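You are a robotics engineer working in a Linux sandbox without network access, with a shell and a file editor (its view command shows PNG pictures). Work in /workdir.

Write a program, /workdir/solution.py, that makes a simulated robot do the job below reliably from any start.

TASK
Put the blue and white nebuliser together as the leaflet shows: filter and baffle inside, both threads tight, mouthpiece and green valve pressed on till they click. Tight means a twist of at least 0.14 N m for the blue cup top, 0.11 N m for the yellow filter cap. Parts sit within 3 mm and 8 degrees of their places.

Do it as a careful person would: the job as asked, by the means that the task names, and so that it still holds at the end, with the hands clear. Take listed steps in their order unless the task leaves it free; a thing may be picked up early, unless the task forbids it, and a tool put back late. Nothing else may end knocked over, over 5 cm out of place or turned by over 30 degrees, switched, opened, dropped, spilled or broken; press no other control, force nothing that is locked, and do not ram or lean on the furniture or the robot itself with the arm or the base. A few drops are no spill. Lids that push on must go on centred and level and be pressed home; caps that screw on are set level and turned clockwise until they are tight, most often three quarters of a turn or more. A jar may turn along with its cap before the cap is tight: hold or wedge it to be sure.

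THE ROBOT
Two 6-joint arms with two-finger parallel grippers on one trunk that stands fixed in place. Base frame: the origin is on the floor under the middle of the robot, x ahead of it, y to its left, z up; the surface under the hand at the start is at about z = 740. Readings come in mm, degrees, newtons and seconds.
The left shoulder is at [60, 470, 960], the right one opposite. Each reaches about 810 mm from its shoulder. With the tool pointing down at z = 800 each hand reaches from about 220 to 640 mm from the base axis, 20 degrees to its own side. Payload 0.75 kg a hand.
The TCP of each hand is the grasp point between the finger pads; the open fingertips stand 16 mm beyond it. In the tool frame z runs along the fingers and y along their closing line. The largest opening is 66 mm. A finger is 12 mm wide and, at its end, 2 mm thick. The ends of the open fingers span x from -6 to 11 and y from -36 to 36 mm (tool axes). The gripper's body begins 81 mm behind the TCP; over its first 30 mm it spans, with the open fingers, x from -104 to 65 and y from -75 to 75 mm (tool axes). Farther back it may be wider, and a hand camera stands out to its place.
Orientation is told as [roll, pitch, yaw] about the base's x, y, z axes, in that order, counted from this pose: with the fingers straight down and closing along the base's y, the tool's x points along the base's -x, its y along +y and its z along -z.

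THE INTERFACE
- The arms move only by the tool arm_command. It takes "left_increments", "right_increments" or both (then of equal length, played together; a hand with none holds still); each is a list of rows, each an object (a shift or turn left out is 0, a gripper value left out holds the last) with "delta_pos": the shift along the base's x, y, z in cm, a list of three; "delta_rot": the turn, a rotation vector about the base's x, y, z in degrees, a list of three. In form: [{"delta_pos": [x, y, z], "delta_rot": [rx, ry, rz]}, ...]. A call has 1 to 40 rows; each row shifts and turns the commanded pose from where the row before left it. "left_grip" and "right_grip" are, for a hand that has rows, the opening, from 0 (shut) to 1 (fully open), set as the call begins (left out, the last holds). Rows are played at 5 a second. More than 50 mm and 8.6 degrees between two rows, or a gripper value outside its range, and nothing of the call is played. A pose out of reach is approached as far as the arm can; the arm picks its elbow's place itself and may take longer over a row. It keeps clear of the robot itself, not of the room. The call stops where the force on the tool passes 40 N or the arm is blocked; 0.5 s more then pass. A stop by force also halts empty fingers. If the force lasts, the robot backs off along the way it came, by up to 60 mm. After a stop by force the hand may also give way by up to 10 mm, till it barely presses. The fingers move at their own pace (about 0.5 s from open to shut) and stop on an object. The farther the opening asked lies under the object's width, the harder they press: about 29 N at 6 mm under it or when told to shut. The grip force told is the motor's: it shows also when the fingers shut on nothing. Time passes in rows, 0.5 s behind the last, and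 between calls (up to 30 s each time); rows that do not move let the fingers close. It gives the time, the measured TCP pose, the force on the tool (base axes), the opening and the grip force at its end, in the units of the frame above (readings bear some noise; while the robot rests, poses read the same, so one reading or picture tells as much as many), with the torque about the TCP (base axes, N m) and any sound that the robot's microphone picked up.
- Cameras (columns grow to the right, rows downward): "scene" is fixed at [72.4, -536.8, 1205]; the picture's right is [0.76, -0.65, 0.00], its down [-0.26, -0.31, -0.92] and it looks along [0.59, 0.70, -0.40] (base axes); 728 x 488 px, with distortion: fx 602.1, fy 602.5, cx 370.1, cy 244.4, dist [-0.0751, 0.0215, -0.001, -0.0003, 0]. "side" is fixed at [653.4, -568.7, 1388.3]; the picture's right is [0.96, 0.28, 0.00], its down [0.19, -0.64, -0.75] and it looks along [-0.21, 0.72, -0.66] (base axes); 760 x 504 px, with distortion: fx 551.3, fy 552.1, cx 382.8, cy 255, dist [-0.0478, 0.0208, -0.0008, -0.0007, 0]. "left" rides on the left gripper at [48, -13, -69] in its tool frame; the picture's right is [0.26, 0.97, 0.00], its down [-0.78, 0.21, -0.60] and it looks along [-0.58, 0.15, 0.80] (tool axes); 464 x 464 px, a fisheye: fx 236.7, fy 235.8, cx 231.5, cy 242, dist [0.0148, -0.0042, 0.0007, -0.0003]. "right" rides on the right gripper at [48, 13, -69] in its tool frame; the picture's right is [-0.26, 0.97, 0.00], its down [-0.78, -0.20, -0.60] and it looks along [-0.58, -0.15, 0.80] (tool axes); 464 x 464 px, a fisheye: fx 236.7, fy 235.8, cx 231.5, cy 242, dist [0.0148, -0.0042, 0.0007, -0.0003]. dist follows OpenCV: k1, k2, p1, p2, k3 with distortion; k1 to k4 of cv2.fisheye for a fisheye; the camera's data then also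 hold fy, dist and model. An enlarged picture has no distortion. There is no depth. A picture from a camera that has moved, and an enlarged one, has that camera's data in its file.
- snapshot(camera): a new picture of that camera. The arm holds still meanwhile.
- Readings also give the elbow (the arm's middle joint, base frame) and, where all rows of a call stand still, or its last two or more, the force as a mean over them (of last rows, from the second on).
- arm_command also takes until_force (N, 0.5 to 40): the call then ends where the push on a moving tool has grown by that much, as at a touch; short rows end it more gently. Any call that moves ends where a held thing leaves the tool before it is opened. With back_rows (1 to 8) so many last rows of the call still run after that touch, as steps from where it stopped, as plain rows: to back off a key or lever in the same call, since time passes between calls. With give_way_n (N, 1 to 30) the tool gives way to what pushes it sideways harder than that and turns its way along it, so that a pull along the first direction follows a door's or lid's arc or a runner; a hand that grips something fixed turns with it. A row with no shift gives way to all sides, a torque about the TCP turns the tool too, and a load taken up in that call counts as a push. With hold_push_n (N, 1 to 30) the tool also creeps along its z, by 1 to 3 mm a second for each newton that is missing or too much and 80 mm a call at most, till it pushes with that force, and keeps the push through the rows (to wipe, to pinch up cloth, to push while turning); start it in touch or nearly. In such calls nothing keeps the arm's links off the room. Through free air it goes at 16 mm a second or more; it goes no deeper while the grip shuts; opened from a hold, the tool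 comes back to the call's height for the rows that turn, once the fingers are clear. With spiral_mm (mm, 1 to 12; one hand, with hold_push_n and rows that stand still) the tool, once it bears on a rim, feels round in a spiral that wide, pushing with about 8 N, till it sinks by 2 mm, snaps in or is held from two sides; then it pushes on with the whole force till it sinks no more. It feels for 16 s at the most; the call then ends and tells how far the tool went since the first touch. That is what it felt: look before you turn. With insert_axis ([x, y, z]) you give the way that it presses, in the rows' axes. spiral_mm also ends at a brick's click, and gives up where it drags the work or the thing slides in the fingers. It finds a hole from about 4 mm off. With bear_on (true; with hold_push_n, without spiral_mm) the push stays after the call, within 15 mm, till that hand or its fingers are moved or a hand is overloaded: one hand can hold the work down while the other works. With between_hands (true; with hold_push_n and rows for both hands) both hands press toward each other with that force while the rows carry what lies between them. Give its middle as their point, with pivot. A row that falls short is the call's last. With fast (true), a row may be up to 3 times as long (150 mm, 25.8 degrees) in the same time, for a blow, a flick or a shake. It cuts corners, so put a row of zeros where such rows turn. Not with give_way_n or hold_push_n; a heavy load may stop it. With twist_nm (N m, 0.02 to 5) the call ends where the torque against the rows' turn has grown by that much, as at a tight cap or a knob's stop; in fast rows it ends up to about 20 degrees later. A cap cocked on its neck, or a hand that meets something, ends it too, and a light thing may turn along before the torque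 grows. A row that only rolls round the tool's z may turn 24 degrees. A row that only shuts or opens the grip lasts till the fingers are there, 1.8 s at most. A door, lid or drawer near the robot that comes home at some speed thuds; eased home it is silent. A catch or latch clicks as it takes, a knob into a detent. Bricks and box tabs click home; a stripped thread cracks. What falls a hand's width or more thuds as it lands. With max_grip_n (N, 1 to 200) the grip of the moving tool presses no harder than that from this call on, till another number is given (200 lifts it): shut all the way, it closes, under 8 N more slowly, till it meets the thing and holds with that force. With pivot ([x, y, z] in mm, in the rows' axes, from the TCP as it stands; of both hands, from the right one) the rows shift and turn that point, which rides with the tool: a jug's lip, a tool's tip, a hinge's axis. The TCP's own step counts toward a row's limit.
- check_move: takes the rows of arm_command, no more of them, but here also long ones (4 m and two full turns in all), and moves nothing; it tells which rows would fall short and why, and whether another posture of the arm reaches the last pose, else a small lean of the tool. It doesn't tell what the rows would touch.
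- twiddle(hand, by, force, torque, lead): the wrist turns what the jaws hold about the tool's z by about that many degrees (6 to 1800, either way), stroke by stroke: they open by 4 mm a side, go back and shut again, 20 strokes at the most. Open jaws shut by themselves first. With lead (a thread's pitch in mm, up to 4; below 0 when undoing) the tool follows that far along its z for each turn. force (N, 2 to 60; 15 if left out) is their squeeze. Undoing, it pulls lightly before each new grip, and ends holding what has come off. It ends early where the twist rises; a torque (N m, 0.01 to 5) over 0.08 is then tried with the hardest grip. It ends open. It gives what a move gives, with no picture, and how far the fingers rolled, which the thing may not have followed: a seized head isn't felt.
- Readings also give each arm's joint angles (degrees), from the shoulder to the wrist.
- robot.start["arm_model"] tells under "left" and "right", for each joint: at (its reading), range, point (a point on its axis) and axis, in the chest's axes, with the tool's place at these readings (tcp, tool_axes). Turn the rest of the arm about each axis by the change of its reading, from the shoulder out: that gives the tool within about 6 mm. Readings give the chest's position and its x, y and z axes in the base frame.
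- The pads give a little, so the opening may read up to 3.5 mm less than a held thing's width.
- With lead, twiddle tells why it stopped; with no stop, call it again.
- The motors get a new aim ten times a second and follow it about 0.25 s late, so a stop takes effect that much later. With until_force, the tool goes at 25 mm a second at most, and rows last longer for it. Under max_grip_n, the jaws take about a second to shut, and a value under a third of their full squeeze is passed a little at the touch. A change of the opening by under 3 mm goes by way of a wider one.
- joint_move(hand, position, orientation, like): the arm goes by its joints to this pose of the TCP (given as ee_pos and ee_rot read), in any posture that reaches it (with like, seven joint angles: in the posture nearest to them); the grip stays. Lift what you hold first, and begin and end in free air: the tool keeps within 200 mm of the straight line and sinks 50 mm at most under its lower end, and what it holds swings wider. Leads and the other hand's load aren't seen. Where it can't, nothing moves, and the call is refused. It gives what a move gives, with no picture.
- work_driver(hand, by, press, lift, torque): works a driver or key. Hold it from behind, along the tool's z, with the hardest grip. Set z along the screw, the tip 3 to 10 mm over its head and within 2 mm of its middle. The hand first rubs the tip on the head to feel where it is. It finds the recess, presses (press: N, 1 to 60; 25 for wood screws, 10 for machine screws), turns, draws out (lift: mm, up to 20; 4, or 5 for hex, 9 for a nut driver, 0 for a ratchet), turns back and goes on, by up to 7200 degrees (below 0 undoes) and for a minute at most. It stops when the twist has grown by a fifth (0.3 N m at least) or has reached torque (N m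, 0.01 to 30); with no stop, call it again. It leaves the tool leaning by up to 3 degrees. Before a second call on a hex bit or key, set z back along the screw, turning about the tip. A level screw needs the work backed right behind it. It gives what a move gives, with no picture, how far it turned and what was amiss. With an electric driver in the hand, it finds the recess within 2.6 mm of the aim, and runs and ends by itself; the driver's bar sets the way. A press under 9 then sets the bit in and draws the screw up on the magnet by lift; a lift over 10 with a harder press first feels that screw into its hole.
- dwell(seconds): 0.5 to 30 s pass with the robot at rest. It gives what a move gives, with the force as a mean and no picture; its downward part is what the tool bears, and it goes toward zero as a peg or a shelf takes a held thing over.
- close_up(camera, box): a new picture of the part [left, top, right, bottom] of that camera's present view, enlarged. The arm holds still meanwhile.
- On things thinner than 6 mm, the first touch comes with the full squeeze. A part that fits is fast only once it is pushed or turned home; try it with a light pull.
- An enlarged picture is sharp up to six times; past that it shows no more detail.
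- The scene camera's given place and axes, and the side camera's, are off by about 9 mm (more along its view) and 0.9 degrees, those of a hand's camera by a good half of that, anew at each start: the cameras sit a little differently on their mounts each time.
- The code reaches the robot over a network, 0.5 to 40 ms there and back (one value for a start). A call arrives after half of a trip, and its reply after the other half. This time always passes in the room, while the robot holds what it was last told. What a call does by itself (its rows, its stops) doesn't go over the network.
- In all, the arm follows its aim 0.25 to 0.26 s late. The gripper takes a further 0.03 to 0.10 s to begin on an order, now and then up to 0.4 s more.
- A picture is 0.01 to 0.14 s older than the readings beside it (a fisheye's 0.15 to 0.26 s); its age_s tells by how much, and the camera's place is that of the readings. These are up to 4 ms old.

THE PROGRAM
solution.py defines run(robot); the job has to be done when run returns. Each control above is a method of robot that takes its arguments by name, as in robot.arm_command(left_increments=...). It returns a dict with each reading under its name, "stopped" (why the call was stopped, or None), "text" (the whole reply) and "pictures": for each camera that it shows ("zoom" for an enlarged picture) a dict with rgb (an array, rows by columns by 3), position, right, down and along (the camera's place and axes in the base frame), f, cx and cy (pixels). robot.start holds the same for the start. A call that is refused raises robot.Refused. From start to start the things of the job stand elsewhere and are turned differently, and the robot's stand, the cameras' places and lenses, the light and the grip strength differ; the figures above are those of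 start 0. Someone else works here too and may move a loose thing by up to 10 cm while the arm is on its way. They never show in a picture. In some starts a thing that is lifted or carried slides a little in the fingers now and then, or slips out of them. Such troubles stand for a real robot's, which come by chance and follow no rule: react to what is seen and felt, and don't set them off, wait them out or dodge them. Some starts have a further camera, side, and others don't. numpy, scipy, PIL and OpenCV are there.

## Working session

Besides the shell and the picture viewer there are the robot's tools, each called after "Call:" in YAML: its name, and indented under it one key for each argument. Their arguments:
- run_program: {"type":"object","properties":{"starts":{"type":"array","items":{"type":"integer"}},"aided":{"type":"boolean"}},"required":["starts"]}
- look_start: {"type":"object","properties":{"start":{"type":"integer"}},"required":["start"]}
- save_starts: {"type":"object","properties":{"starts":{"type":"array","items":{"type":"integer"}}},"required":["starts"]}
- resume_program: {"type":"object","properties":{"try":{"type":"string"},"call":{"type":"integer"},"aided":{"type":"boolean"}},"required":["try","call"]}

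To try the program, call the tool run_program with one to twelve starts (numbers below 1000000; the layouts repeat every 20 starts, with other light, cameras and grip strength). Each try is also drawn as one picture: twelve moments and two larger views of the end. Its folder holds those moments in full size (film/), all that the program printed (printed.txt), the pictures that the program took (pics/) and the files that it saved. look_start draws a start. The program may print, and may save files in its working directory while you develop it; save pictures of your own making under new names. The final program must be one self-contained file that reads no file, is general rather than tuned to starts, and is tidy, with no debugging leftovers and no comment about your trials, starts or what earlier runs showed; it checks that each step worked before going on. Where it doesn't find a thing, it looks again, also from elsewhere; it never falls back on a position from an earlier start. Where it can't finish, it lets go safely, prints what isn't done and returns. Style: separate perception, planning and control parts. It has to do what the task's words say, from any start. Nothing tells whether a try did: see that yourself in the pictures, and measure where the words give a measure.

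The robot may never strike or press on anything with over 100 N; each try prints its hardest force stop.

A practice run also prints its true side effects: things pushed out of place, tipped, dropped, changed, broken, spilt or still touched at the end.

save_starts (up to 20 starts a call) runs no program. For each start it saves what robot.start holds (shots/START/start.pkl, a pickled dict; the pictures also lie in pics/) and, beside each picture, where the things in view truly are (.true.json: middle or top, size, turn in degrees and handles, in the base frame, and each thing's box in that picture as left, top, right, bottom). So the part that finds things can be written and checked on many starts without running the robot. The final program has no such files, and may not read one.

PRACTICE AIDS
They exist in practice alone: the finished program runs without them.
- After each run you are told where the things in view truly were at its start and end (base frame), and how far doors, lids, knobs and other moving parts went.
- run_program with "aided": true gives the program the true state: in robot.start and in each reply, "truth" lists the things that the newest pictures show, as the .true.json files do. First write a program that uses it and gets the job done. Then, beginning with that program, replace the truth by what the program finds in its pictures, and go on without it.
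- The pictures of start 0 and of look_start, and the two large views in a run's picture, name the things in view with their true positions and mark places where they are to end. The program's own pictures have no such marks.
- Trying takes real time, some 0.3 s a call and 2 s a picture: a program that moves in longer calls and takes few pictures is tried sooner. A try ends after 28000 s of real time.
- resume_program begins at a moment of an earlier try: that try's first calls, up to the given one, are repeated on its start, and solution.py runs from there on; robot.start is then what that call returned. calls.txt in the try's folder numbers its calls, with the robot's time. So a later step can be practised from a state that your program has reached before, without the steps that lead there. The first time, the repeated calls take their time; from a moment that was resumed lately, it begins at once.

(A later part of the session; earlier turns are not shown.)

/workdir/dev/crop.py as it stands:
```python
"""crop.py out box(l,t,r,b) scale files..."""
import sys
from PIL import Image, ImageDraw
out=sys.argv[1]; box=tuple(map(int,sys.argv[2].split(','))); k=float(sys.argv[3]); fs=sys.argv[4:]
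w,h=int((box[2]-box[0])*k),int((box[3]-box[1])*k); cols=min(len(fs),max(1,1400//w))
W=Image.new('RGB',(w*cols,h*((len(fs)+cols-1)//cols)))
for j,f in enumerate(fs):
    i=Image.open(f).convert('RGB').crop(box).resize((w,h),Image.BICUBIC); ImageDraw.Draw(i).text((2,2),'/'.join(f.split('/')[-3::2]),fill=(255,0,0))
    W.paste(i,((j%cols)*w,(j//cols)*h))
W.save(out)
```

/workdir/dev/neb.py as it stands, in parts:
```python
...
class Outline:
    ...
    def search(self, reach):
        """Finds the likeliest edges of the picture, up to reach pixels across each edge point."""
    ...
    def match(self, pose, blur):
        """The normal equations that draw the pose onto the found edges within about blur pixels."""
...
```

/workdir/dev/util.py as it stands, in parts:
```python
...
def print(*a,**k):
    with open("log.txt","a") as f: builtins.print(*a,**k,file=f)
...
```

Call:
run_program:
  starts: [17,1021,2046,3112,4177,5230,6389,7403,8554,9675,10798,11860]
  aided: true

```text
start 17: the program ran to its end; ended at 149 s after 112 calls; force stops 0; side effects: neb filter is still touched; picture: runs/037_start17/film.png
truly, at the start (base frame, mm): nebuliser compressor middle [520.0, -34.0, 776.0], turned -97.0 degrees; white air filter middle [505.0, -205.0, 756.0], turned -90.0 degrees; medicine cup middle [585.0, 147.0, 775.0], turned -90.0 degrees; orange baffle middle [503.0, 147.0, 769.0], turned -90.0 degrees; yellow filter cap middle [585.0, -205.0, 757.0], turned -90.0 degrees; blue cup top middle [503.0, 240.0, 764.0], turned -90.0 degrees; white mouthpiece middle [580.0, 240.0, 765.0], turned -90.0 degrees; green valve cap middle [545.0, 195.0, 752.0], turned -90.0 degrees; nebuliser parts tray middle [545.0, 195.0, 748.0], turned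 -90.0 degrees; air filter tray middle [545.0, -205.0, 746.0], turned -90.0 degrees
truly, at the end (base frame, mm): nebuliser compressor middle [342.0, -26.0, 776.0], turned -89.0 degrees; white air filter middle [361.0, -73.0, 837.0], turned -105.0 degrees; medicine cup middle [585.0, 147.0, 775.0], turned -90.0 degrees; orange baffle middle [503.0, 147.0, 769.0], turned -90.0 degrees; yellow filter cap middle [585.0, -204.0, 757.0], turned -91.0 degrees; blue cup top middle [503.0, 240.0, 764.0], turned -90.0 degrees; white mouthpiece middle [580.0, 240.0, 765.0], turned -90.0 degrees; green valve cap middle [545.0, 195.0, 752.0], turned -90.0 degrees; air filter tray middle [545.0, -204.0, 746.0], turned -90.0 degrees; nebuliser parts tray middle [545.0, 195.0, 748.0], turned -90.0 degrees; nebuliser leaflet middle [813.0, -68.0, 873.0], turned -93.0 degrees
neb.Trouble: the filter does not go on

start 1021: the program ran to its end; ended at 789 s after 466 calls; force stops 0; side effects: none; picture: runs/037_start1021/film.png
truly, at the start (base frame, mm): nebuliser compressor middle [518.0, -23.0, 776.0], turned -66.0 degrees; white air filter middle [505.0, -205.0, 756.0], turned -90.0 degrees; medicine cup middle [584.0, 144.0, 775.0], turned -90.0 degrees; orange baffle middle [502.0, 144.0, 769.0], turned -90.0 degrees; yellow filter cap middle [585.0, -205.0, 757.0], turned -90.0 degrees; blue cup top middle [502.0, 237.0, 764.0], turned -90.0 degrees; white mouthpiece middle [579.0, 237.0, 765.0], turned -90.0 degrees; green valve cap middle [544.0, 192.0, 752.0], turned -90.0 degrees; nebuliser parts tray middle [544.0, 192.0, 748.0], turned -90.0 degrees; air filter tray middle [545.0, -205.0, 746.0], turned -90.0 degrees
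truly, at the end (base frame, mm): nebuliser compressor middle [357.0, -20.0, 776.0], turned -54.0 degrees; white air filter middle [393.0, -56.0, 814.0], turned -101.0 degrees; medicine cup middle [341.0, 15.0, 817.0], turned -79.0 degrees; orange baffle middle [341.0, 15.0, 839.0], turned -66.0 degrees; yellow filter cap middle [392.0, -56.0, 816.0], turned -97.0 degrees; blue cup top middle [341.0, 15.0, 858.0], turned 97.0 degrees; white mouthpiece middle [327.0, 5.0, 888.0], turned -54.0 degrees; green valve cap middle [341.0, 15.0, 908.0], turned -102.0 degrees; nebuliser parts tray middle [543.0, 193.0, 748.0], turned -90.0 degrees; air filter tray middle [545.0, -205.0, 746.0], turned -90.0 degrees

start 2046: the program ran to its end; ended at 809 s after 490 calls; force stops 0; side effects: none; picture: runs/037_start2046/film.png
truly, at the start (base frame, mm): nebuliser compressor middle [564.0, -37.0, 776.0], turned -81.0 degrees; white air filter middle [505.0, -205.0, 756.0], turned -90.0 degrees; medicine cup middle [585.0, 147.0, 775.0], turned -90.0 degrees; orange baffle middle [503.0, 147.0, 769.0], turned -90.0 degrees; yellow filter cap middle [585.0, -205.0, 757.0], turned -90.0 degrees; blue cup top middle [503.0, 240.0, 764.0], turned -90.0 degrees; white mouthpiece middle [580.0, 240.0, 765.0], turned -90.0 degrees; green valve cap middle [545.0, 195.0, 752.0], turned -90.0 degrees; air filter tray middle [545.0, -205.0, 746.0], turned -90.0 degrees; nebuliser parts tray middle [545.0, 195.0, 748.0], turned -90.0 degrees
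truly, at the end (base frame, mm): nebuliser compressor middle [333.0, -35.0, 776.0], turned -73.0 degrees; white air filter middle [355.0, -81.0, 814.0], turned -101.0 degrees; medicine cup middle [330.0, 3.0, 817.0], turned -78.0 degrees; orange baffle middle [330.0, 3.0, 839.0], turned -74.0 degrees; yellow filter cap middle [356.0, -80.0, 816.0], turned -97.0 degrees; blue cup top middle [330.0, 3.0, 858.0], turned 97.0 degrees; white mouthpiece middle [314.0, -2.0, 888.0], turned -73.0 degrees; green valve cap middle [330.0, 3.0, 908.0], turned -80.0 degrees; air filter tray middle [545.0, -205.0, 746.0], turned -90.0 degrees; nebuliser parts tray middle [543.0, 196.0, 748.0], turned -90.0 degrees
truly, parts that move: baby oil bottle flip lid turns from 0 (shut) to 150 (open) degrees: -0 at the start, -0 to -0 on the way, -0 at the end

start 3112: the program ran to its end; ended at 790 s after 475 calls; force stops 0; side effects: none; picture: runs/037_start3112/film.png
truly, at the start (base frame, mm): nebuliser compressor middle [530.0, -10.0, 776.0], turned -83.0 degrees; white air filter middle [505.0, -205.0, 756.0], turned -90.0 degrees; medicine cup middle [585.0, 147.0, 775.0], turned -90.0 degrees; orange baffle middle [503.0, 147.0, 769.0], turned -90.0 degrees; yellow filter cap middle [585.0, -205.0, 757.0], turned -90.0 degrees; blue cup top middle [503.0, 240.0, 764.0], turned -90.0 degrees; white mouthpiece middle [580.0, 240.0, 765.0], turned -90.0 degrees; green valve cap middle [545.0, 195.0, 752.0], turned -90.0 degrees; nebuliser parts tray middle [545.0, 195.0, 748.0], turned -90.0 degrees; air filter tray middle [545.0, -205.0, 746.0], turned -90.0 degrees
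truly, at the end (base frame, mm): nebuliser compressor middle [328.0, -36.0, 776.0], turned -80.0 degrees; white air filter middle [344.0, -84.0, 814.0], turned -103.0 degrees; medicine cup middle [330.0, 2.0, 817.0], turned -78.0 degrees; orange baffle middle [330.0, 2.0, 839.0], turned -72.0 degrees; yellow filter cap middle [344.0, -84.0, 816.0], turned -97.0 degrees; blue cup top middle [330.0, 2.0, 858.0], turned 97.0 degrees; white mouthpiece middle [313.0, -1.0, 888.0], turned -80.0 degrees; green valve cap middle [330.0, 2.0, 908.0], turned -82.0 degrees; nebuliser parts tray middle [544.0, 196.0, 748.0], turned -90.0 degrees; air filter tray middle [545.0, -205.0, 746.0], turned -90.0 degrees

start 4177: the program ran to its end; ended at 834 s after 489 calls; force stops 0; side effects: none; picture: runs/037_start4177/film.png
truly, at the start (base frame, mm): nebuliser compressor middle [520.0, -34.0, 776.0], turned -97.0 degrees; white air filter middle [505.0, -205.0, 756.0], turned -90.0 degrees; medicine cup middle [585.0, 147.0, 775.0], turned -90.0 degrees; orange baffle middle [503.0, 147.0, 769.0], turned -90.0 degrees; yellow filter cap middle [585.0, -205.0, 757.0], turned -90.0 degrees; blue cup top middle [503.0, 240.0, 764.0], turned -90.0 degrees; white mouthpiece middle [580.0, 240.0, 765.0], turned -90.0 degrees; green valve cap middle [545.0, 195.0, 752.0], turned -90.0 degrees; nebuliser parts tray middle [545.0, 195.0, 748.0], turned -90.0 degrees; air filter tray middle [545.0, -205.0, 746.0], turned -90.0 degrees
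truly, at the end (base frame, mm): nebuliser compressor middle [341.0, -30.0, 776.0], turned -79.0 degrees; white air filter middle [359.0, -78.0, 814.0], turned -100.0 degrees; medicine cup middle [343.0, 8.0, 817.0], turned -77.0 degrees; orange baffle middle [343.0, 8.0, 839.0], turned -70.0 degrees; yellow filter cap middle [359.0, -78.0, 816.0], turned -155.0 degrees; blue cup top middle [343.0, 8.0, 858.0], turned 97.0 degrees; white mouthpiece middle [326.0, 5.0, 888.0], turned -79.0 degrees; green valve cap middle [343.0, 8.0, 908.0], turned -81.0 degrees; nebuliser parts tray middle [544.0, 196.0, 748.0], turned -90.0 degrees; air filter tray middle [545.0, -205.0, 746.0], turned -90.0 degrees

start 5230: the program ran to its end; ended at 766 s after 460 calls; force stops 0; side effects: none; picture: runs/037_start5230/film.png
truly, at the start (base frame, mm): nebuliser compressor middle [559.0, -32.0, 776.0], turned -95.0 degrees; white air filter middle [505.0, -205.0, 756.0], turned -90.0 degrees; medicine cup middle [585.0, 147.0, 775.0], turned -90.0 degrees; orange baffle middle [503.0, 147.0, 769.0], turned -90.0 degrees; yellow filter cap middle [585.0, -205.0, 757.0], turned -90.0 degrees; blue cup top middle [503.0, 240.0, 764.0], turned -90.0 degrees; white mouthpiece middle [580.0, 240.0, 765.0], turned -90.0 degrees; green valve cap middle [545.0, 195.0, 752.0], turned -90.0 degrees; nebuliser parts tray middle [545.0, 195.0, 748.0], turned -90.0 degrees; air filter tray middle [545.0, -205.0, 746.0], turned -90.0 degrees
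truly, at the end (base frame, mm): nebuliser compressor middle [326.0, -31.0, 776.0], turned -83.0 degrees; white air filter middle [340.0, -80.0, 814.0], turned -101.0 degrees; medicine cup middle [330.0, 7.0, 817.0], turned -76.0 degrees; orange baffle middle [330.0, 7.0, 839.0], turned -72.0 degrees; yellow filter cap middle [340.0, -80.0, 816.0], turned -96.0 degrees; blue cup top middle [330.0, 7.0, 858.0], turned 85.0 degrees; white mouthpiece middle [313.0, 5.0, 888.0], turned -84.0 degrees; green valve cap middle [330.0, 7.0, 908.0], turned -80.0 degrees; air filter tray middle [545.0, -205.0, 746.0], turned -90.0 degrees; nebuliser parts tray middle [545.0, 195.0, 748.0], turned -90.0 degrees

start 6389: the program ran to its end; ended at 783 s after 455 calls; force stops 0; side effects: none; picture: runs/037_start6389/film.png
truly, at the start (base frame, mm): nebuliser compressor middle [542.0, -27.0, 776.0], turned -115.0 degrees; white air filter middle [505.0, -205.0, 756.0], turned -90.0 degrees; medicine cup middle [585.0, 147.0, 775.0], turned -90.0 degrees; orange baffle middle [503.0, 147.0, 769.0], turned -90.0 degrees; yellow filter cap middle [585.0, -205.0, 757.0], turned -90.0 degrees; blue cup top middle [503.0, 240.0, 764.0], turned -90.0 degrees; white mouthpiece middle [580.0, 240.0, 765.0], turned -90.0 degrees; green valve cap middle [545.0, 195.0, 752.0], turned -90.0 degrees; nebuliser parts tray middle [545.0, 195.0, 748.0], turned -90.0 degrees; air filter tray middle [545.0, -205.0, 746.0], turned -90.0 degrees
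truly, at the end (base frame, mm): nebuliser compressor middle [312.0, -25.0, 776.0], turned -111.0 degrees; white air filter middle [302.0, -74.0, 814.0], turned -102.0 degrees; medicine cup middle [333.0, 7.0, 817.0], turned -78.0 degrees; orange baffle middle [333.0, 7.0, 839.0], turned -72.0 degrees; yellow filter cap middle [302.0, -75.0, 816.0], turned -155.0 degrees; blue cup top middle [333.0, 7.0, 858.0], turned 97.0 degrees; white mouthpiece middle [317.0, 13.0, 888.0], turned -111.0 degrees; green valve cap middle [333.0, 7.0, 908.0], turned -81.0 degrees; nebuliser parts tray middle [543.0, 196.0, 748.0], turned -90.0 degrees; air filter tray middle [545.0, -205.0, 746.0], turned -90.0 degrees

start 7403: the program ran to its end; ended at 747 s after 449 calls; force stops 0; side effects: none; picture: runs/037_start7403/film.png
truly, at the start (base frame, mm): nebuliser compressor middle [525.0, -7.0, 776.0], turned -87.0 degrees; white air filter middle [505.0, -205.0, 756.0], turned -90.0 degrees; medicine cup middle [591.0, 153.0, 775.0], turned -91.0 degrees; orange baffle middle [509.0, 155.0, 769.0], turned -91.0 degrees; yellow filter cap middle [585.0, -205.0, 757.0], turned -90.0 degrees; blue cup top middle [511.0, 248.0, 764.0], turned -91.0 degrees; white mouthpiece middle [588.0, 246.0, 765.0], turned -91.0 degrees; green valve cap middle [552.0, 202.0, 752.0], turned -91.0 degrees; air filter tray middle [545.0, -205.0, 746.0], turned -90.0 degrees; nebuliser parts tray middle [552.0, 202.0, 748.0], turned -91.0 degrees
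truly, at the end (base frame, mm): nebuliser compressor middle [330.0, -31.0, 776.0], turned -83.0 degrees; white air filter middle [344.0, -79.0, 814.0], turned -101.0 degrees; medicine cup middle [333.0, 7.0, 817.0], turned -81.0 degrees; orange baffle middle [333.0, 7.0, 839.0], turned -52.0 degrees; yellow filter cap middle [344.0, -79.0, 816.0], turned -97.0 degrees; blue cup top middle [333.0, 7.0, 858.0], turned 96.0 degrees; white mouthpiece middle [316.0, 5.0, 888.0], turned -83.0 degrees; green valve cap middle [333.0, 7.0, 908.0], turned -83.0 degrees; air filter tray middle [545.0, -205.0, 746.0], turned -90.0 degrees; nebuliser parts tray middle [552.0, 202.0, 748.0], turned -91.0 degrees
truly, parts that move: baby oil bottle flip lid turns from 0 (shut) to 150 (open) degrees: -0 at the start, -0 to -0 on the way, -0 at the end

start 8554: the program ran to its end; ended at 759 s after 455 calls; force stops 0; side effects: none; picture: runs/037_start8554/film.png
truly, at the start (base frame, mm): nebuliser compressor middle [539.0, -17.0, 776.0], turned -92.0 degrees; white air filter middle [505.0, -205.0, 756.0], turned -90.0 degrees; medicine cup middle [580.0, 140.0, 775.0], turned -95.0 degrees; orange baffle middle [498.0, 147.0, 769.0], turned -95.0 degrees; yellow filter cap middle [585.0, -205.0, 757.0], turned -90.0 degrees; blue cup top middle [507.0, 240.0, 764.0], turned -95.0 degrees; white mouthpiece middle [584.0, 233.0, 765.0], turned -95.0 degrees; green valve cap middle [545.0, 191.0, 752.0], turned -95.0 degrees; nebuliser parts tray middle [545.0, 191.0, 748.0], turned -95.0 degrees; air filter tray middle [545.0, -205.0, 746.0], turned -90.0 degrees
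truly, at the end (base frame, mm): nebuliser compressor middle [314.0, -42.0, 776.0], turned -89.0 degrees; white air filter middle [324.0, -92.0, 814.0], turned -99.0 degrees; medicine cup middle [321.0, -4.0, 817.0], turned -84.0 degrees; orange baffle middle [321.0, -5.0, 839.0], turned -80.0 degrees; yellow filter cap middle [323.0, -92.0, 816.0], turned -97.0 degrees; blue cup top middle [321.0, -4.0, 858.0], turned 90.0 degrees; white mouthpiece middle [304.0, -5.0, 888.0], turned -89.0 degrees; green valve cap middle [321.0, -4.0, 908.0], turned -87.0 degrees; nebuliser parts tray middle [542.0, 192.0, 748.0], turned -96.0 degrees; air filter tray middle [545.0, -205.0, 746.0], turned -90.0 degrees

start 9675: the program ran to its end; ended at 771 s after 463 calls; force stops 0; side effects: none; picture: runs/037_start9675/film.png
truly, at the start (base frame, mm): nebuliser compressor middle [516.0, -6.0, 776.0], turned -91.0 degrees; white air filter middle [505.0, -205.0, 756.0], turned -90.0 degrees; medicine cup middle [591.0, 149.0, 775.0], turned -92.0 degrees; orange baffle middle [509.0, 152.0, 769.0], turned -92.0 degrees; yellow filter cap middle [585.0, -205.0, 757.0], turned -90.0 degrees; blue cup top middle [512.0, 245.0, 764.0], turned -92.0 degrees; white mouthpiece middle [589.0, 242.0, 765.0], turned -92.0 degrees; green valve cap middle [552.0, 199.0, 752.0], turned -92.0 degrees; air filter tray middle [545.0, -205.0, 746.0], turned -90.0 degrees; nebuliser parts tray middle [552.0, 199.0, 748.0], turned -92.0 degrees
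truly, at the end (base frame, mm): nebuliser compressor middle [336.0, -21.0, 776.0], turned -87.0 degrees; white air filter middle [347.0, -70.0, 814.0], turned -101.0 degrees; medicine cup middle [342.0, 17.0, 817.0], turned -85.0 degrees; orange baffle middle [342.0, 17.0, 839.0], turned -77.0 degrees; yellow filter cap middle [347.0, -70.0, 816.0], turned -119.0 degrees; blue cup top middle [342.0, 17.0, 858.0], turned 94.0 degrees; white mouthpiece middle [325.0, 16.0, 888.0], turned -87.0 degrees; green valve cap middle [342.0, 17.0, 908.0], turned -85.0 degrees; air filter tray middle [545.0, -205.0, 746.0], turned -90.0 degrees; nebuliser parts tray middle [552.0, 199.0, 748.0], turned -92.0 degrees
truly, parts that move: baby oil bottle flip lid turns from 0 (shut) to 150 (open) degrees: -0 at the start, -0 to -0 on the way, -0 at the end

start 10798: the program ran to its end; ended at 778 s after 459 calls; force stops 0; side effects: none; picture: runs/037_start10798/film.png
truly, at the start (base frame, mm): nebuliser compressor middle [522.0, -16.0, 776.0], turned -82.0 degrees; white air filter middle [493.0, -210.0, 756.0], turned -85.0 degrees; medicine cup middle [591.0, 149.0, 775.0], turned -94.0 degrees; orange baffle middle [509.0, 154.0, 769.0], turned -94.0 degrees; yellow filter cap middle [573.0, -203.0, 757.0], turned -85.0 degrees; blue cup top middle [515.0, 247.0, 764.0], turned -94.0 degrees; white mouthpiece middle [592.0, 242.0, 765.0], turned -94.0 degrees; green valve cap middle [554.0, 199.0, 752.0], turned -94.0 degrees; nebuliser parts tray middle [554.0, 199.0, 748.0], turned -94.0 degrees; air filter tray middle [533.0, -206.0, 746.0], turned -85.0 degrees
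truly, at the end (base frame, mm): nebuliser compressor middle [316.0, -45.0, 776.0], turned -80.0 degrees; white air filter middle [332.0, -93.0, 814.0], turned -73.0 degrees; medicine cup middle [317.0, -7.0, 817.0], turned -83.0 degrees; orange baffle middle [317.0, -7.0, 839.0], turned -79.0 degrees; yellow filter cap middle [332.0, -93.0, 816.0], turned -93.0 degrees; blue cup top middle [317.0, -7.0, 858.0], turned 91.0 degrees; white mouthpiece middle [301.0, -9.0, 888.0], turned -82.0 degrees; green valve cap middle [317.0, -7.0, 908.0], turned -86.0 degrees; air filter tray middle [531.0, -207.0, 746.0], turned -85.0 degrees; nebuliser parts tray middle [552.0, 200.0, 748.0], turned -94.0 degrees
truly, parts that move: baby oil bottle flip lid turns from 0 (shut) to 150 (open) degrees: -0 at the start, -0 to -0 on the way, -0 at the end

start 11860: the program ran to its end; ended at 786 s after 466 calls; force stops 0; side effects: none; picture: runs/037_start11860/film.png
truly, at the start (base frame, mm): nebuliser compressor middle [524.0, -33.0, 776.0], turned -98.0 degrees; white air filter middle [505.0, -205.0, 756.0], turned -90.0 degrees; medicine cup middle [590.0, 135.0, 775.0], turned -90.0 degrees; orange baffle middle [508.0, 136.0, 769.0], turned -90.0 degrees; yellow filter cap middle [585.0, -205.0, 757.0], turned -90.0 degrees; blue cup top middle [508.0, 229.0, 764.0], turned -90.0 degrees; white mouthpiece middle [585.0, 228.0, 765.0], turned -90.0 degrees; green valve cap middle [550.0, 184.0, 752.0], turned -90.0 degrees; nebuliser parts tray middle [550.0, 184.0, 748.0], turned -90.0 degrees; air filter tray middle [545.0, -205.0, 746.0], turned -90.0 degrees
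truly, at the end (base frame, mm): nebuliser compressor middle [319.0, -34.0, 776.0], turned -86.0 degrees; white air filter middle [330.0, -83.0, 814.0], turned -100.0 degrees; medicine cup middle [325.0, 4.0, 817.0], turned -76.0 degrees; orange baffle middle [325.0, 4.0, 839.0], turned -71.0 degrees; yellow filter cap middle [330.0, -83.0, 816.0], turned -95.0 degrees; blue cup top middle [325.0, 4.0, 858.0], turned 99.0 degrees; white mouthpiece middle [308.0, 3.0, 888.0], turned -87.0 degrees; green valve cap middle [324.0, 4.0, 908.0], turned -80.0 degrees; air filter tray middle [545.0, -205.0, 746.0], turned -90.0 degrees; nebuliser parts tray middle [549.0, 184.0, 748.0], turned -91.0 degrees
```

```bash
cd /workdir; python3 dev/summ.py 037; sed -n '/#57 /,$p' runs/037_start17/log.txt | grep -v "^  #\|  -\|+cap" | cut -c1-200 | head -60
```

```text
037_start17 fetched@38 snaps 0 <UNSEEN IN HAND filter #61> <UNSEEN IN HAND filter #64> <UNSEEN IN HAND filter #77> <UNSEEN IN HAND filter #89> <UNSEEN IN HAND filter #102> <neb.Trouble: the filter does not go on #112>
037_start1021 valve@465 snaps 2 <MOVED compressor [ 55. -12.] #19> T730/0.46 T538/0.36
037_start2046 valve@489 snaps 2 T730/0.44 T539/0.54
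037_start3112 valve@474 snaps 2 T731/0.40 T535/0.39
037_start4177 valve@488 snaps 2 <MOVED compressor [ 83. -16.] #22> T788/0.37 T542/0.34
037_start5230 valve@459 snaps 2 T731/0.43 T538/0.34
037_start6389 valve@454 snaps 2 T786/0.41 T538/0.41
037_start7403 valve@448 snaps 2 T731/0.41 T537/0.35
037_start8554 valve@454 snaps 2 T733/0.39 T536/0.38
037_start9675 valve@462 snaps 2 T755/0.35 T541/0.40
037_start10798 valve@458 snaps 2 T726/0.37 T539/0.34
037_start11860 valve@465 snaps 2 T748/0.34 T539/0.38
     +filter     sh 0.56 sc 0.57 [ 492.9 -210.4  767.3] yaw 0.1 in right [ 4.8  1.6 31. ] tilt [ 1.5 -0. ] TRUE [ 506. -203.  768.] yaw -95.0 tilt 5
LOOK #62 right ('compressor',) 0.2s err [ 1.3  0.6 -0.4 -4.9  0.8  0.5 -1.8  4.7  2.   0.3  0.   0.8  0.1 -0.2  0. ]
     +compressor sh 0.77 sc 0.87 [337.7 -29.2 740. ] yaw -88.2  TRUE [342. -26. 740.] yaw -89.0 tilt 0
UNSEEN IN HAND filter
     +compressor sh 0.75 sc 0.89 [338.6 -28.1 740. ] yaw -88.2  TRUE [342. -26. 740.] yaw -89.0 tilt 0
UNSEEN IN HAND filter
         settle miss [-1.3 -0.4 -0.9] turn [ 0.   0.5 -0.2]
         settle miss [-0.5 -0.7  0.3] turn [ 0.1  0.3 -0.3]
         settle miss [-0.2 -0.2 -0. ] turn [ 0.3  0.2 -0.1]
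        filter [-0.1  0.2 75.5] tilt [-0.3 -0.2] ([359.0, -74.0, 831.0], [818.0, 844.0], -105.0, 6)
         sink [ 0.   0.3 -4.   0.   0.   0. ] [ 0.2 -0.1  1.4]
         sink [ 0.2  0.8 -5.7  0.1 -0.1  0.1] [-0.3 -1.3  5. ]
       sunk filter [-1.4  1.  69.5] tilt [ 0.1 -0.5] ([360.0, -73.0, 825.0], [812.0, 838.0], -105.0, 5)
LOOK #78 right ('compressor',) 0.2s err [ 1.7  0.7 -0.5 -5.5  0.4  1.1 -2.2  3.5  1.2  0.1 -0.   0.4  0.1 -0.2  0. ]
     +compressor sh 0.74 sc 0.89 [338.8 -27.6 740. ] yaw -88.2  TRUE [342. -26. 740.] yaw -89.0 tilt 0
UNSEEN IN HAND filter
         settle miss [-0.3 -0.7  0.8] turn [ 0.1 -0.1  0.1]
         settle miss [ 0.7 -0.6  0.7] turn [-0.2  0.1  0.1]
        filter [ 0.4  0.1 75.3] tilt [0. 0.] ([359.0, -75.0, 831.0], [818.0, 844.0], -105.0, 6)
         sink [ 0.6  0.8 -5.7  0.1 -0.1 -0. ] [-0.3 -0.5  5.8]
         press 7 [ 1.   1.1 -6.   0.2 -0.1 -0. ] [ 0.9  0.  11.9]
       sunk filter [-0.7  1.2 69.3] tilt [ 0.2 -0.1] ([360.0, -73.0, 825.0], [812.0, 838.0], -105.0, 5)
LOOK #90 right ('compressor',) 0.2s err [ 1.8  0.7 -0.5 -5.7  0.2  1.3 -2.3  3.3  0.9  0.1  0.   0.4  0.1 -0.1 -0. ]
     +compressor sh 0.75 sc 0.89 [339.1 -27.3 740. ] yaw -88.3  TRUE [342. -26. 740.] yaw -89.0 tilt 0
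UNSEEN IN HAND filter
         settle miss [-0.1 -0.8  0.4] turn [ 0.   0.1 -0.2]
         settle miss [ 0.4 -0.7 -0.3] turn [-0.1  0.2 -0.2]
         settle miss [ 0.6 -0.6 -0.4] turn [ 0.   0.1 -0.1]
         settle miss [-0.6 -0.1  0.2] turn [ 0.   0.1 -0.1]
         sink [-0.1 -0.1 -6.   0.1 -0.1 -0. ] [-0.7 -0.6  5.3]
         sink [ 0.3  0.4 -6.2  0.2 -0.1 -0. ] [-1.4 -2.   7.8]
         press 7 [ 0.4  0.6 -6.2  0.2 -0.2  0. ] [-0.9  0.7 10.9]
       sunk filter [-0.8  1.2 69. ] tilt [ 0.2 -0.3] ([361.0, -73.0, 825.0], [812.0, 838.0], -105.0, 5)
     +compressor sh 0.77 sc 0.90 [339.3 -27.  740. ] yaw -88.2  TRUE [342. -26. 740.] yaw -89.0 tilt 0
UNSEEN IN HAND filter
         settle miss [-1.6 -2.6 -0.4] turn [-0.3  0.5  0.1]
         settle miss [-1.1 -1.   0.1] turn [-0.1  0.2  0.1]
         settle miss [-0.5  0.1  0.9] turn [ 0.2  0.1 -0. ]
        filter [ 0.2  0.5 74.6] tilt [-0.2 -0.1] ([360.0, -74.0, 830.0], [817.0, 843.0], -105.0, 6)
         sink [ 0.5  0.8 -5.4  0.2 -0.1 -0. ] [-0.9 -0.7  8.8]
Traceback (most recent call last):
  File "/workdir/dev/harness.py", line 64, in launch
    body(job) if body else job.run()
                           ~~~~~~~^^
  File "/workdir/dev/neb.py", line 1095, in run
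    self.fit('filter')
    ~~~~~~~~^^^^^^^^^^
  File "/workdir/dev/neb.py", line 1267, in fit
    plunge = self.set_down(name)
  File "/workdir/dev/neb.py", line 1261, in set_down
    raise Trouble(f'the {name} does not go on')
neb.Trouble: the filter does not go on
```

```bash
cd /workdir; sed -n '/CHECKPOINT fetched/,/#66 /p' runs/037_start17/log.txt | cut -c1-200; cd runs/037_start17/ov; ls | tr '\n' ' '; python3 /workdir/dev/crop.py /tmp/a.png 330,330,630,630 1.6 050.jpg 059.jpg 062.jpg 065.jpg
```

```text
CHECKPOINT fetched 38
  #39 61.2 r 13 [328.2, -91.3, 891.4] [-0.8, 0.5, -0.3] F [-2.5, -3.5, -1.4] T [0.06, -0.1, 0.03] w 66.0 0.0  
  #40 61.9 r 1 [328.3, -91.2, 891.5] [-0.8, 0.5, -0.3] F [-2.7, -3.4, -0.9] T [0.08, -0.06, -0.01] w 66.0 0.1  
LOOK #41 right ('compressor',) 0.2s err [ 1.8  0.1 -0.2 -4.   1.9  2.1 -1.   2.6  0.6  0.   0.1 -0.   0.  -0.   0. ]
     +compressor sh 0.90 sc 0.86 [328.5 -31.1 740. ] yaw -89.6  TRUE [342. -26. 740.] yaw -89.0 tilt 0
  #42 65.5 r 14 [556.2, -210.1, 923.4] [4.1, -5.5, 28.0] F [-2.0, 0.0, 0.4] T [-0.1, 0.08, -0.04] w 66.0 0.0  
  #43 66.2 r 1 [556.2, -210.0, 923.4] [4.2, -5.5, 28.1] F [-1.6, -0.3, -0.7] T [-0.06, 0.06, 0.0] w 66.0 0.1  
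        candidate filter [ 487.4 -199.8  744. ] 1.00 0.94
        candidate cap [ 565.4 -202.9  744. ] 1.00 0.85
LOOK #44 right ('filter', 'cap') 1.2s err [ 1.8  0.1 -0.2 -4.   1.9  2.1 -1.1  2.7  0.8  0.  -0.   0.   0.  -0.  -0. ]
     +filter     sh 1.00 sc 0.94 [ 486.9 -201.2  743.9] yaw 0.0  TRUE [ 505. -205.  744.] yaw -90.0 tilt 0
     +cap        sh 1.00 sc 0.85 [ 566.9 -201.9  744.5] yaw -0.0  TRUE [ 585. -205.  744.] yaw -90.0 tilt 0
  #45 69.7 r 9 [498.8, -201.6, 829.7] [3.2, -2.4, 30.6] F [0.3, 0.9, 1.4] T [-0.04, 0.02, 0.04] w 38.0 0.0 {'right_grip': 0.58} 
  #46 70.4 r 1 [498.7, -201.6, 829.5] [3.2, -2.3, 30.6] F [0.6, 0.2, 0.9] T [-0.08, 0.04, 0.0] w 38.0 0.1  
LOOK #47 right ('filter',) 0.2s err [ 1.1  0.4 -0.4 -4.4  1.5  0.4 -1.2  5.   2.1  0.1  0.7  0.1 -0.1  0.  -0. ]
     +filter     sh 1.00 sc 0.54 [ 494.7 -208.3  744.4] yaw 0.0  TRUE [ 505. -205.  744.] yaw -90.0 tilt 0
     +cap        sh 0.48 sc 0.88 [ 574.4 -207.6  744.8] yaw -0.0  TRUE [ 585. -205.  744.] yaw -90.0 tilt 0
  #48 72.3 r 6 [498.8, -208.2, 791.7] [3.7, -1.3, 28.1] F [0.4, 1.2, 1.1] T [-0.11, 0.06, 0.02] w 38.0 0.2 {'right_grip': 0.58} 
  #49 73.0 r 1 [498.7, -208.2, 791.5] [3.7, -1.3, 28.1] F [0.4, 0.6, 1.5] T [-0.07, 0.07, 0.02] w 38.0 0.1  
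LOOK #50 right ('filter',) 0.2s err [ 1.   0.5 -0.2 -4.6  1.2  0.2 -1.4  5.7  3.6  0.4  0.7  0.  -0.   0.  -0. ]
     +filter     sh 1.00 sc 0.45 [ 496.9 -209.7  744.3] yaw 0.0  TRUE [ 505. -205.  744.] yaw -90.0 tilt 0
     +cap        sh 0.57 sc 0.80 [ 576.3 -208.9  744.6] yaw -0.0  TRUE [ 585. -205.  744.] yaw -90.0 tilt 0
  #51 74.5 r 4 [503.0, -208.5, 781.5] [4.2, -1.7, 27.3] F [-1.1, -0.2, 1.5] T [-0.06, 0.1, 0.02] w 38.0 0.1  
  #52 76.5 r 7 [502.0, -210.5, 773.5] [4.2, -1.2, 27.0] F [1.1, 0.4, 1.9] T [-0.04, 0.09, 0.07] w 38.0 0.1  
         settle miss [0.6 1.3 0.8] turn [-0.2 -0.4  0.3]
  #53 78.3 r 7 [501.9, -208.5, 774.0] [4.0, -1.3, 27.0] F [0.1, 0.0, 1.0] T [-0.01, 0.1, -0.02] w 38.0 0.0  
         settle miss [ 0.6 -0.6  0.2] turn [-0.  -0.1  0.4]
  #54 79.3 r 1 [502.2, -209.5, 773.8] [4.0, -1.2, 26.9] F [-1.4, -0.6, 6.7] T [-0.01, -0.01, 0.01] w 13.5 25.0 {'right_grip': 0.0} 
  #55 81.2 r 7 [501.0, -208.6, 798.4] [4.1, -1.1, 27.4] F [0.3, 0.4, -1.9] T [0.07, -0.07, -0.04] w 13.5 24.4  
  #56 81.9 r 1 [501.1, -208.5, 798.7] [4.1, -1.1, 27.4] F [0.9, 0.4, -2.4] T [0.08, -0.1, -0.02] w 13.5 25.2  
LOOK #57 right () 0.2s err [ 1.   0.5 -0.2 -4.6  1.2  0.2 -1.4  5.6  3.6  0.  -0.1 -0.   0.   0.   0. ]
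     +filter     sh 0.56 sc 0.57 [ 492.9 -210.4  767.3] yaw 0.1 in right [ 4.8  1.6 31. ] tilt [ 1.5 -0. ] TRUE [ 506. -203.  768.] yaw -95.0 tilt 5
     +cap        sh 0.19 sc 0.94 [ 576.3 -208.8  744.6] yaw -0.0  TRUE [ 585. -204.  744.] yaw -91.0 tilt 0
  #58 84.1 r 7 [484.5, -194.3, 876.3] [4.6, -0.8, 27.3] F [0.1, 0.8, -2.8] T [0.04, -0.06, -0.01] w 13.5 25.4  
  #59 86.0 r 7 [431.2, -146.8, 870.2] [4.9, 0.3, 23.1] F [3.5, 2.7, 0.3] T [-0.04, 0.1, -0.01] w 13.5 25.2  
  #60 88.5 r 10 [348.4, -78.7, 868.1] [4.4, 3.2, 17.2] F [-2.6, -1.9, 0.1] T [0.07, 0.02, -0.03] w 13.5 25.2  
  #61 89.2 r 1 [348.5, -78.7, 868.1] [4.4, 3.2, 17.2] F [-2.0, -2.2, 0.3] T [0.04, -0.01, -0.03] w 13.5 25.0  
LOOK #62 right ('compressor',) 0.2s err [ 1.3  0.6 -0.4 -4.9  0.8  0.5 -1.8  4.7  2.   0.3  0.   0.8  0.1 -0.2  0. ]
     +compressor sh 0.77 sc 0.87 [337.7 -29.2 740. ] yaw -88.2  TRUE [342. -26. 740.] yaw -89.0 tilt 0
     -filter     sh 0.59 sc 0.17 [343.3 -79.5 834.2] yaw -10.7 in right [ 4.8  1.6 31. ] tilt [ 1.5 -0. ] TRUE [354. -75. 837.] yaw -105.0 tilt 5
UNSEEN IN HAND filter
  #63 91.0 r 5 [354.4, -77.1, 855.9] [4.4, 2.9, 17.5] F [-0.9, -1.5, -0.4] T [-0.04, 0.09, -0.07] w 13.5 24.6  
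  #64 91.7 r 1 [354.5, -77.1, 855.7] [4.4, 2.9, 17.5] F [-1.0, -1.4, 1.9] T [-0.04, 0.07, -0.02] w 13.5 24.9  
LOOK #65 right ('compressor',) 0.2s err [ 1.5  0.6 -0.5 -5.2  0.5  0.8 -2.   3.9  1.4  0.3  0.1  0.4  0.  -0.2 -0. ]
     +compressor sh 0.75 sc 0.89 [338.6 -28.1 740. ] yaw -88.2  TRUE [342. -26. 740.] yaw -89.0 tilt 0
     -filter     sh 0.57 sc 0.23 [349.2 -76.6 821.7] yaw -10.2 in right [ 4.8  1.6 31. ] tilt [ 1.5 -0. ] TRUE [360. -73. 824.] yaw -105.0 tilt 5
UNSEEN IN HAND filter
  #66 93.8 r 7 [354.9, -77.8, 850.4] [4.2, 3.2, 17.5] F [1.0, 0.7, 1.3] T [-0.08, 0.08, 0.04] w 13.3 25.4  
017.jpg 020.jpg 023.jpg 026.jpg 037.jpg 041.jpg 044.jpg 047.jpg 050.jpg 057.jpg 062.jpg 065.jpg 078.jpg 090.jpg 103.jpg Traceback (most recent call last):
  File "/workdir/dev/crop.py", line 8, in <module>
    i=Image.open(f).convert('RGB').crop(box).resize((w,h),Image.BICUBIC); ImageDraw.Draw(i).text((2,2),'/'.join(f.split('/')[-3::2]),fill=(255,0,0))
      ~~~~~~~~~~^^^
    fp = builtins.open(filename, "rb")
FileNotFoundError: [Errno 2] No such file or directory: '059.jpg'
```

```bash
cd /workdir/runs/037_start17/ov; python3 /workdir/dev/crop.py /tmp/a.png 310,310,630,630 1.6 047.jpg 050.jpg 057.jpg 062.jpg 065.jpg 078.jpg
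```

```text
(no output)
```

View /tmp/a.png

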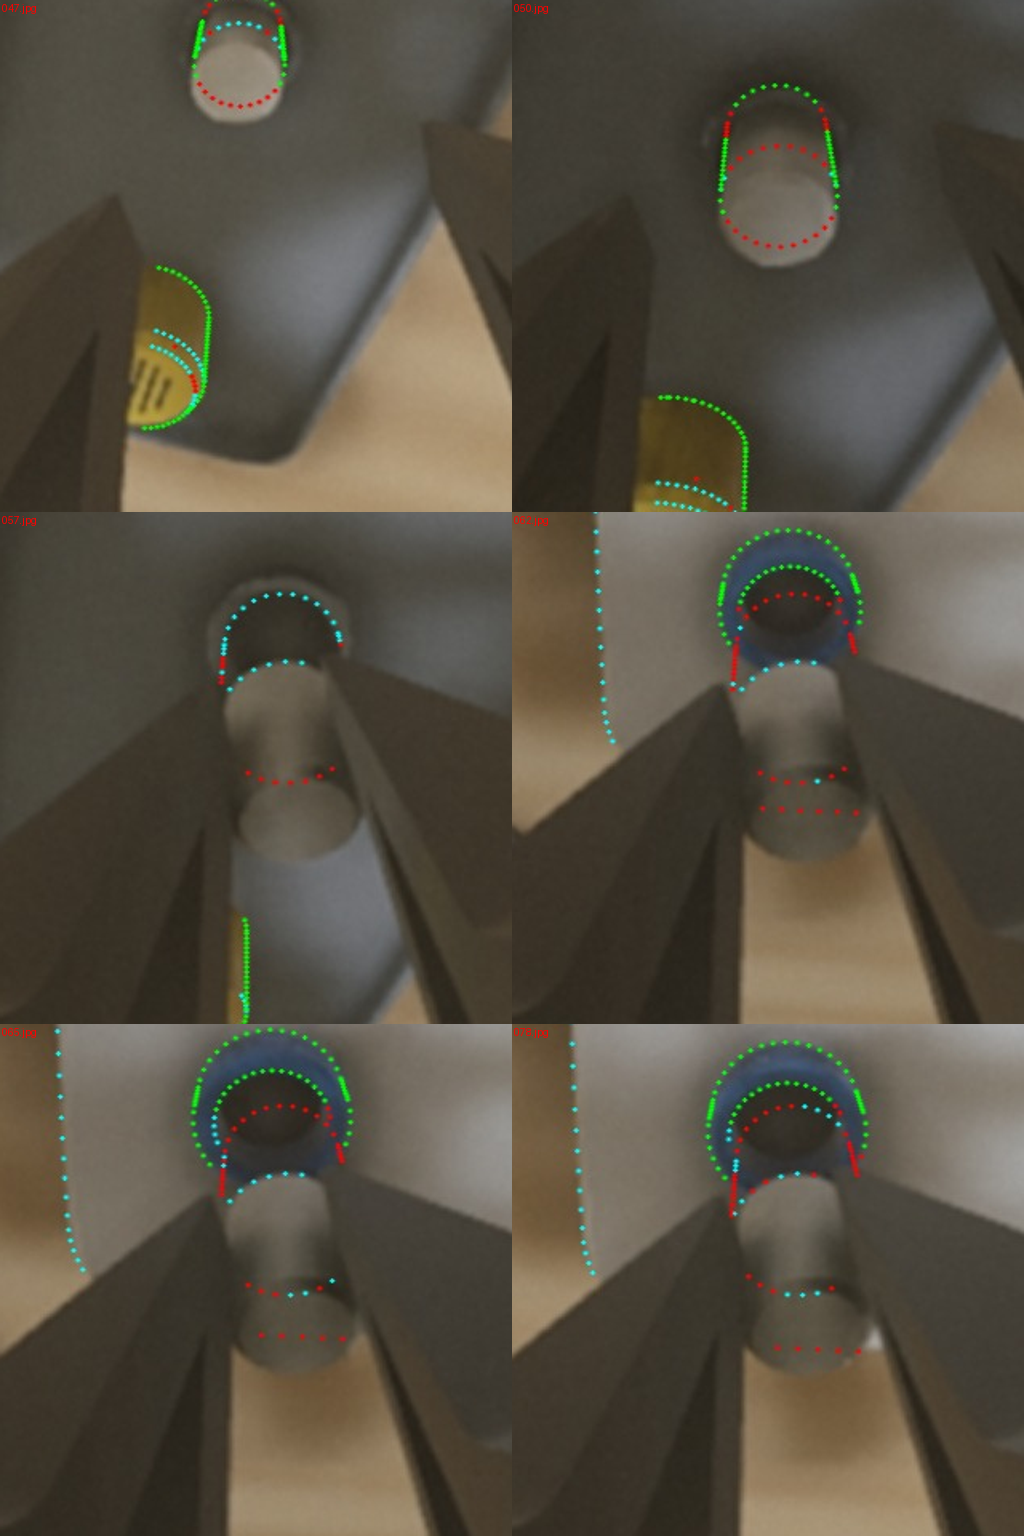

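```bash
cd /workdir; cat > dev/scores.py <<'E'
import sys,glob,re,numpy as np,collections
S=collections.defaultdict(list)
for d in sum([glob.glob('/workdir/runs/%s_start*'%a) for a in sys.argv[1:]],[]):
    k=collections.Counter(); want=''
    for l in open(d+'/log.txt'):
        m=re.match(r'LOOK #(\d+) (\w+) \((.*?)\)',l)
        if m: want=m.group(3); n0=m.group(1)
        m=re.match(r'\s+([+-])(\w+)\s+sh ([\d.]+) sc ([\d.]+)',l)
        if m:
            n=m.group(2); h=re.search(r' in (\w+) ',l); par=h.group(1) if h else None
            if par in('left','right'): kind='held'
            elif want=="'%s',"%n: kind='mounted-wanted' if par else 'loose-wanted'
            elif par: kind='mounted'
            else: continue
            k[n,kind]+=1; S[n,kind,min(k[n,kind],3) if kind!='mounted' else min(k[n,kind],2)].append((float(m.group(4)),float(m.group(3)),d[-14:].split('/')[-1]+'#'+n0))
for key in sorted(S):
    v=sorted(S[key]); a=np.array([x[0] for x in v])
    print('%-34s n%3d'%(key,len(v)),np.round(np.percentile(a,[0,5,25,50,100]),2),'sh %.2f'%np.median([x[1] for x in v]),[x[2] for x in v[:2]])
E
python3 dev/scores.py 036 037
```

```text
('baffle', 'held', 1)              n 20 [0.81 0.83 0.84 0.85 0.87] sh 0.52 ['037_start10798#214', '037_start7403#210']
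('baffle', 'held', 2)              n 20 [0.76 0.79 0.83 0.84 0.88] sh 0.52 ['037_start5230#222', '036_start7#226']
('baffle', 'held', 3)              n 20 [0.77 0.8  0.82 0.85 0.89] sh 0.52 ['036_start6#250', '036_start3#224']
('baffle', 'loose-wanted', 1)      n 20 [0.83 0.83 0.85 0.87 0.89] sh 1.00 ['036_start6#231', '037_start7403#199']
('baffle', 'loose-wanted', 2)      n 20 [0.82 0.82 0.84 0.85 0.87] sh 1.00 ['036_start3#208', '036_start7#215']
('baffle', 'mounted', 1)           n 20 [0.83 0.84 0.86 0.87 0.89] sh 1.00 ['037_start10798#238', '036_start15#250']
('cap', 'held', 1)                 n 20 [0.8  0.82 0.88 0.89 0.91] sh 0.59 ['037_start8554#93', '036_start16#91']
('cap', 'held', 2)                 n 20 [0.84 0.85 0.89 0.9  0.92] sh 0.59 ['036_start16#96', '037_start8554#98']
('cap', 'held', 3)                 n 20 [0.84 0.85 0.89 0.9  0.91] sh 0.59 ['036_start16#99', '037_start8554#101']
('cap', 'loose-wanted', 1)         n 20 [0.8  0.8  0.82 0.83 0.86] sh 1.00 ['036_start19#86', '037_start7403#83']
('cap', 'loose-wanted', 2)         n 20 [0.8  0.83 0.85 0.85 0.87] sh 1.00 ['037_start10798#88', '036_start3#84']
('cap', 'mounted', 1)              n 20 [0.76 0.78 0.8  0.82 0.87] sh 1.00 ['037_start6389#122', '036_start7#121']
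('cap', 'mounted', 2)              n409 [0.   0.76 0.82 0.85 0.95] sh 1.00 ['037_start7403#283', '036_start18#298']
('cap', 'mounted-wanted', 1)       n 20 [0.83 0.83 0.85 0.86 0.89] sh 1.00 ['036_start19#126', '037_start1021#122']
('compressor', 'loose-wanted', 1)  n 21 [0.85 0.85 0.87 0.88 0.92] sh 0.88 ['036_start18#17', '037_start7403#17']
('compressor', 'loose-wanted', 2)  n 21 [0.85 0.88 0.91 0.93 0.94] sh 0.81 ['037_start1021#20', '037_start4177#23']
('compressor', 'loose-wanted', 3)  n545 [0.03 0.86 0.91 0.93 0.94] sh 0.59 ['036_start6#34', '037_start4177#40']
('cup', 'held', 1)                 n 20 [0.67 0.71 0.73 0.75 0.79] sh 0.73 ['036_start6#201', '037_start10798#175']
('cup', 'held', 2)                 n 20 [0.64 0.65 0.67 0.67 0.73] sh 0.73 ['037_start10798#180', '037_start1021#181']
('cup', 'held', 3)                 n 20 [0.67 0.67 0.68 0.7  0.77] sh 0.73 ['037_start10798#183', '037_start11860#202']
('cup', 'loose-wanted', 1)         n 20 [0.67 0.69 0.74 0.76 0.8 ] sh 1.00 ['037_start7403#162', '037_start10798#166']
('cup', 'loose-wanted', 2)         n 20 [0.75 0.76 0.76 0.77 0.79] sh 1.00 ['037_start7403#165', '036_start15#175']
('cup', 'mounted', 1)              n 20 [0.64 0.66 0.67 0.69 0.75] sh 1.00 ['037_start7403#196', '036_start8#199']
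('cup', 'mounted', 2)              n191 [0.   0.04 0.12 0.48 0.84] sh 0.43 ['036_start19#298', '037_start1021#444']
('filter', 'held', 1)              n 21 [0.57 0.59 0.68 0.72 0.84] sh 0.42 ['037_start17#57', '037_start1021#61']
('filter', 'held', 2)              n 21 [0.17 0.78 0.81 0.84 0.88] sh 0.44 ['037_start17#62', '037_start6389#65']
('filter', 'held', 3)              n 24 [0.22 0.24 0.83 0.85 0.93] sh 0.43 ['037_start17#103', '037_start17#65']
('filter', 'loose-wanted', 1)      n 21 [0.54 0.76 0.79 0.81 0.91] sh 1.00 ['037_start17#47', '037_start6389#48']
('filter', 'loose-wanted', 2)      n 21 [0.45 0.72 0.75 0.76 0.82] sh 1.00 ['037_start17#50', '037_start5230#48']
('filter', 'mounted', 1)           n 20 [0.75 0.77 0.8  0.83 0.88] sh 1.00 ['037_start10798#82', '036_start6#95']
('filter', 'mounted', 2)           n 20 [0.2  0.39 0.47 0.65 0.89] sh 0.43 ['036_start13#96', '037_start3112#108']
('mouthpiece', 'held', 1)          n 20 [0.76 0.78 0.81 0.82 0.85] sh 0.67 ['037_start10798#389', '036_start18#404']
('mouthpiece', 'held', 2)          n 20 [0.7  0.74 0.77 0.78 0.81] sh 0.67 ['037_start10798#394', '037_start7403#389']
('mouthpiece', 'held', 3)          n 20 [0.7  0.71 0.75 0.78 0.82] sh 0.68 ['037_start10798#397', '037_start7403#392']
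('mouthpiece', 'loose-wanted', 1)  n 20 [0.85 0.86 0.88 0.88 0.9 ] sh 1.00 ['037_start7403#375', '036_start15#389']
('mouthpiece', 'loose-wanted', 2)  n 20 [0.75 0.82 0.85 0.86 0.89] sh 1.00 ['036_start15#392', '036_start3#382']
('mouthpiece', 'mounted', 1)       n 20 [0.71 0.76 0.77 0.79 0.82] sh 1.00 ['037_start4177#450', '036_start18#430']
('mouthpiece', 'mounted', 2)       n 60 [0.58 0.59 0.66 0.71 0.78] sh 0.76 ['036_start6#493', '037_start4177#471']
('top', 'held', 1)                 n 20 [0.74 0.76 0.78 0.79 0.85] sh 0.81 ['036_start8#251', '036_start3#255']
('top', 'held', 2)                 n 20 [0.72 0.72 0.74 0.76 0.79] sh 0.82 ['036_start18#271', '036_start6#291']
('top', 'held', 3)                 n 20 [0.72 0.72 0.74 0.76 0.78] sh 0.82 ['036_start18#274', '036_start6#294']
('top', 'loose-wanted', 1)         n 20 [0.77 0.77 0.79 0.8  0.83] sh 1.00 ['037_start10798#241', '037_start11860#257']
('top', 'loose-wanted', 2)         n 20 [0.8  0.8  0.82 0.84 0.86] sh 1.00 ['036_start15#256', '036_start18#256']
('top', 'mounted', 1)              n 20 [0.77 0.77 0.8  0.82 0.85] sh 1.00 ['036_start15#293', '037_start10798#281']
('top', 'mounted', 2)              n180 [0.56 0.8  0.86 0.88 0.93] sh 0.26 ['036_start3#394', '036_start6#453']
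('top', 'mounted-wanted', 1)       n 20 [0.75 0.77 0.78 0.8  0.83] sh 1.00 ['037_start7403#293', '037_start1021#302']
('top', 'mounted-wanted', 2)       n 20 [0.74 0.74 0.76 0.77 0.81] sh 1.00 ['037_start10798#299', '037_start3112#309']
('valve', 'held', 1)               n 20 [0.74 0.76 0.78 0.8  0.82] sh 0.57 ['037_start2046#465', '036_start3#432']
('valve', 'held', 2)               n 20 [0.78 0.79 0.8  0.82 0.86] sh 0.57 ['037_start1021#444', '036_start19#461']
('valve', 'held', 3)               n 20 [0.78 0.78 0.8  0.81 0.85] sh 0.57 ['036_start16#436', '037_start1021#447']
('valve', 'loose-wanted', 1)       n 20 [0.76 0.77 0.77 0.78 0.82] sh 1.00 ['036_start18#433', '036_start13#429']
('valve', 'loose-wanted', 2)       n 20 [0.76 0.77 0.79 0.81 0.84] sh 1.00 ['037_start2046#459', '037_start5230#430']
('valve', 'mounted', 1)            n 20 [0.72 0.72 0.73 0.75 0.8 ] sh 1.00 ['037_start5230#459', '037_start8554#454']
```

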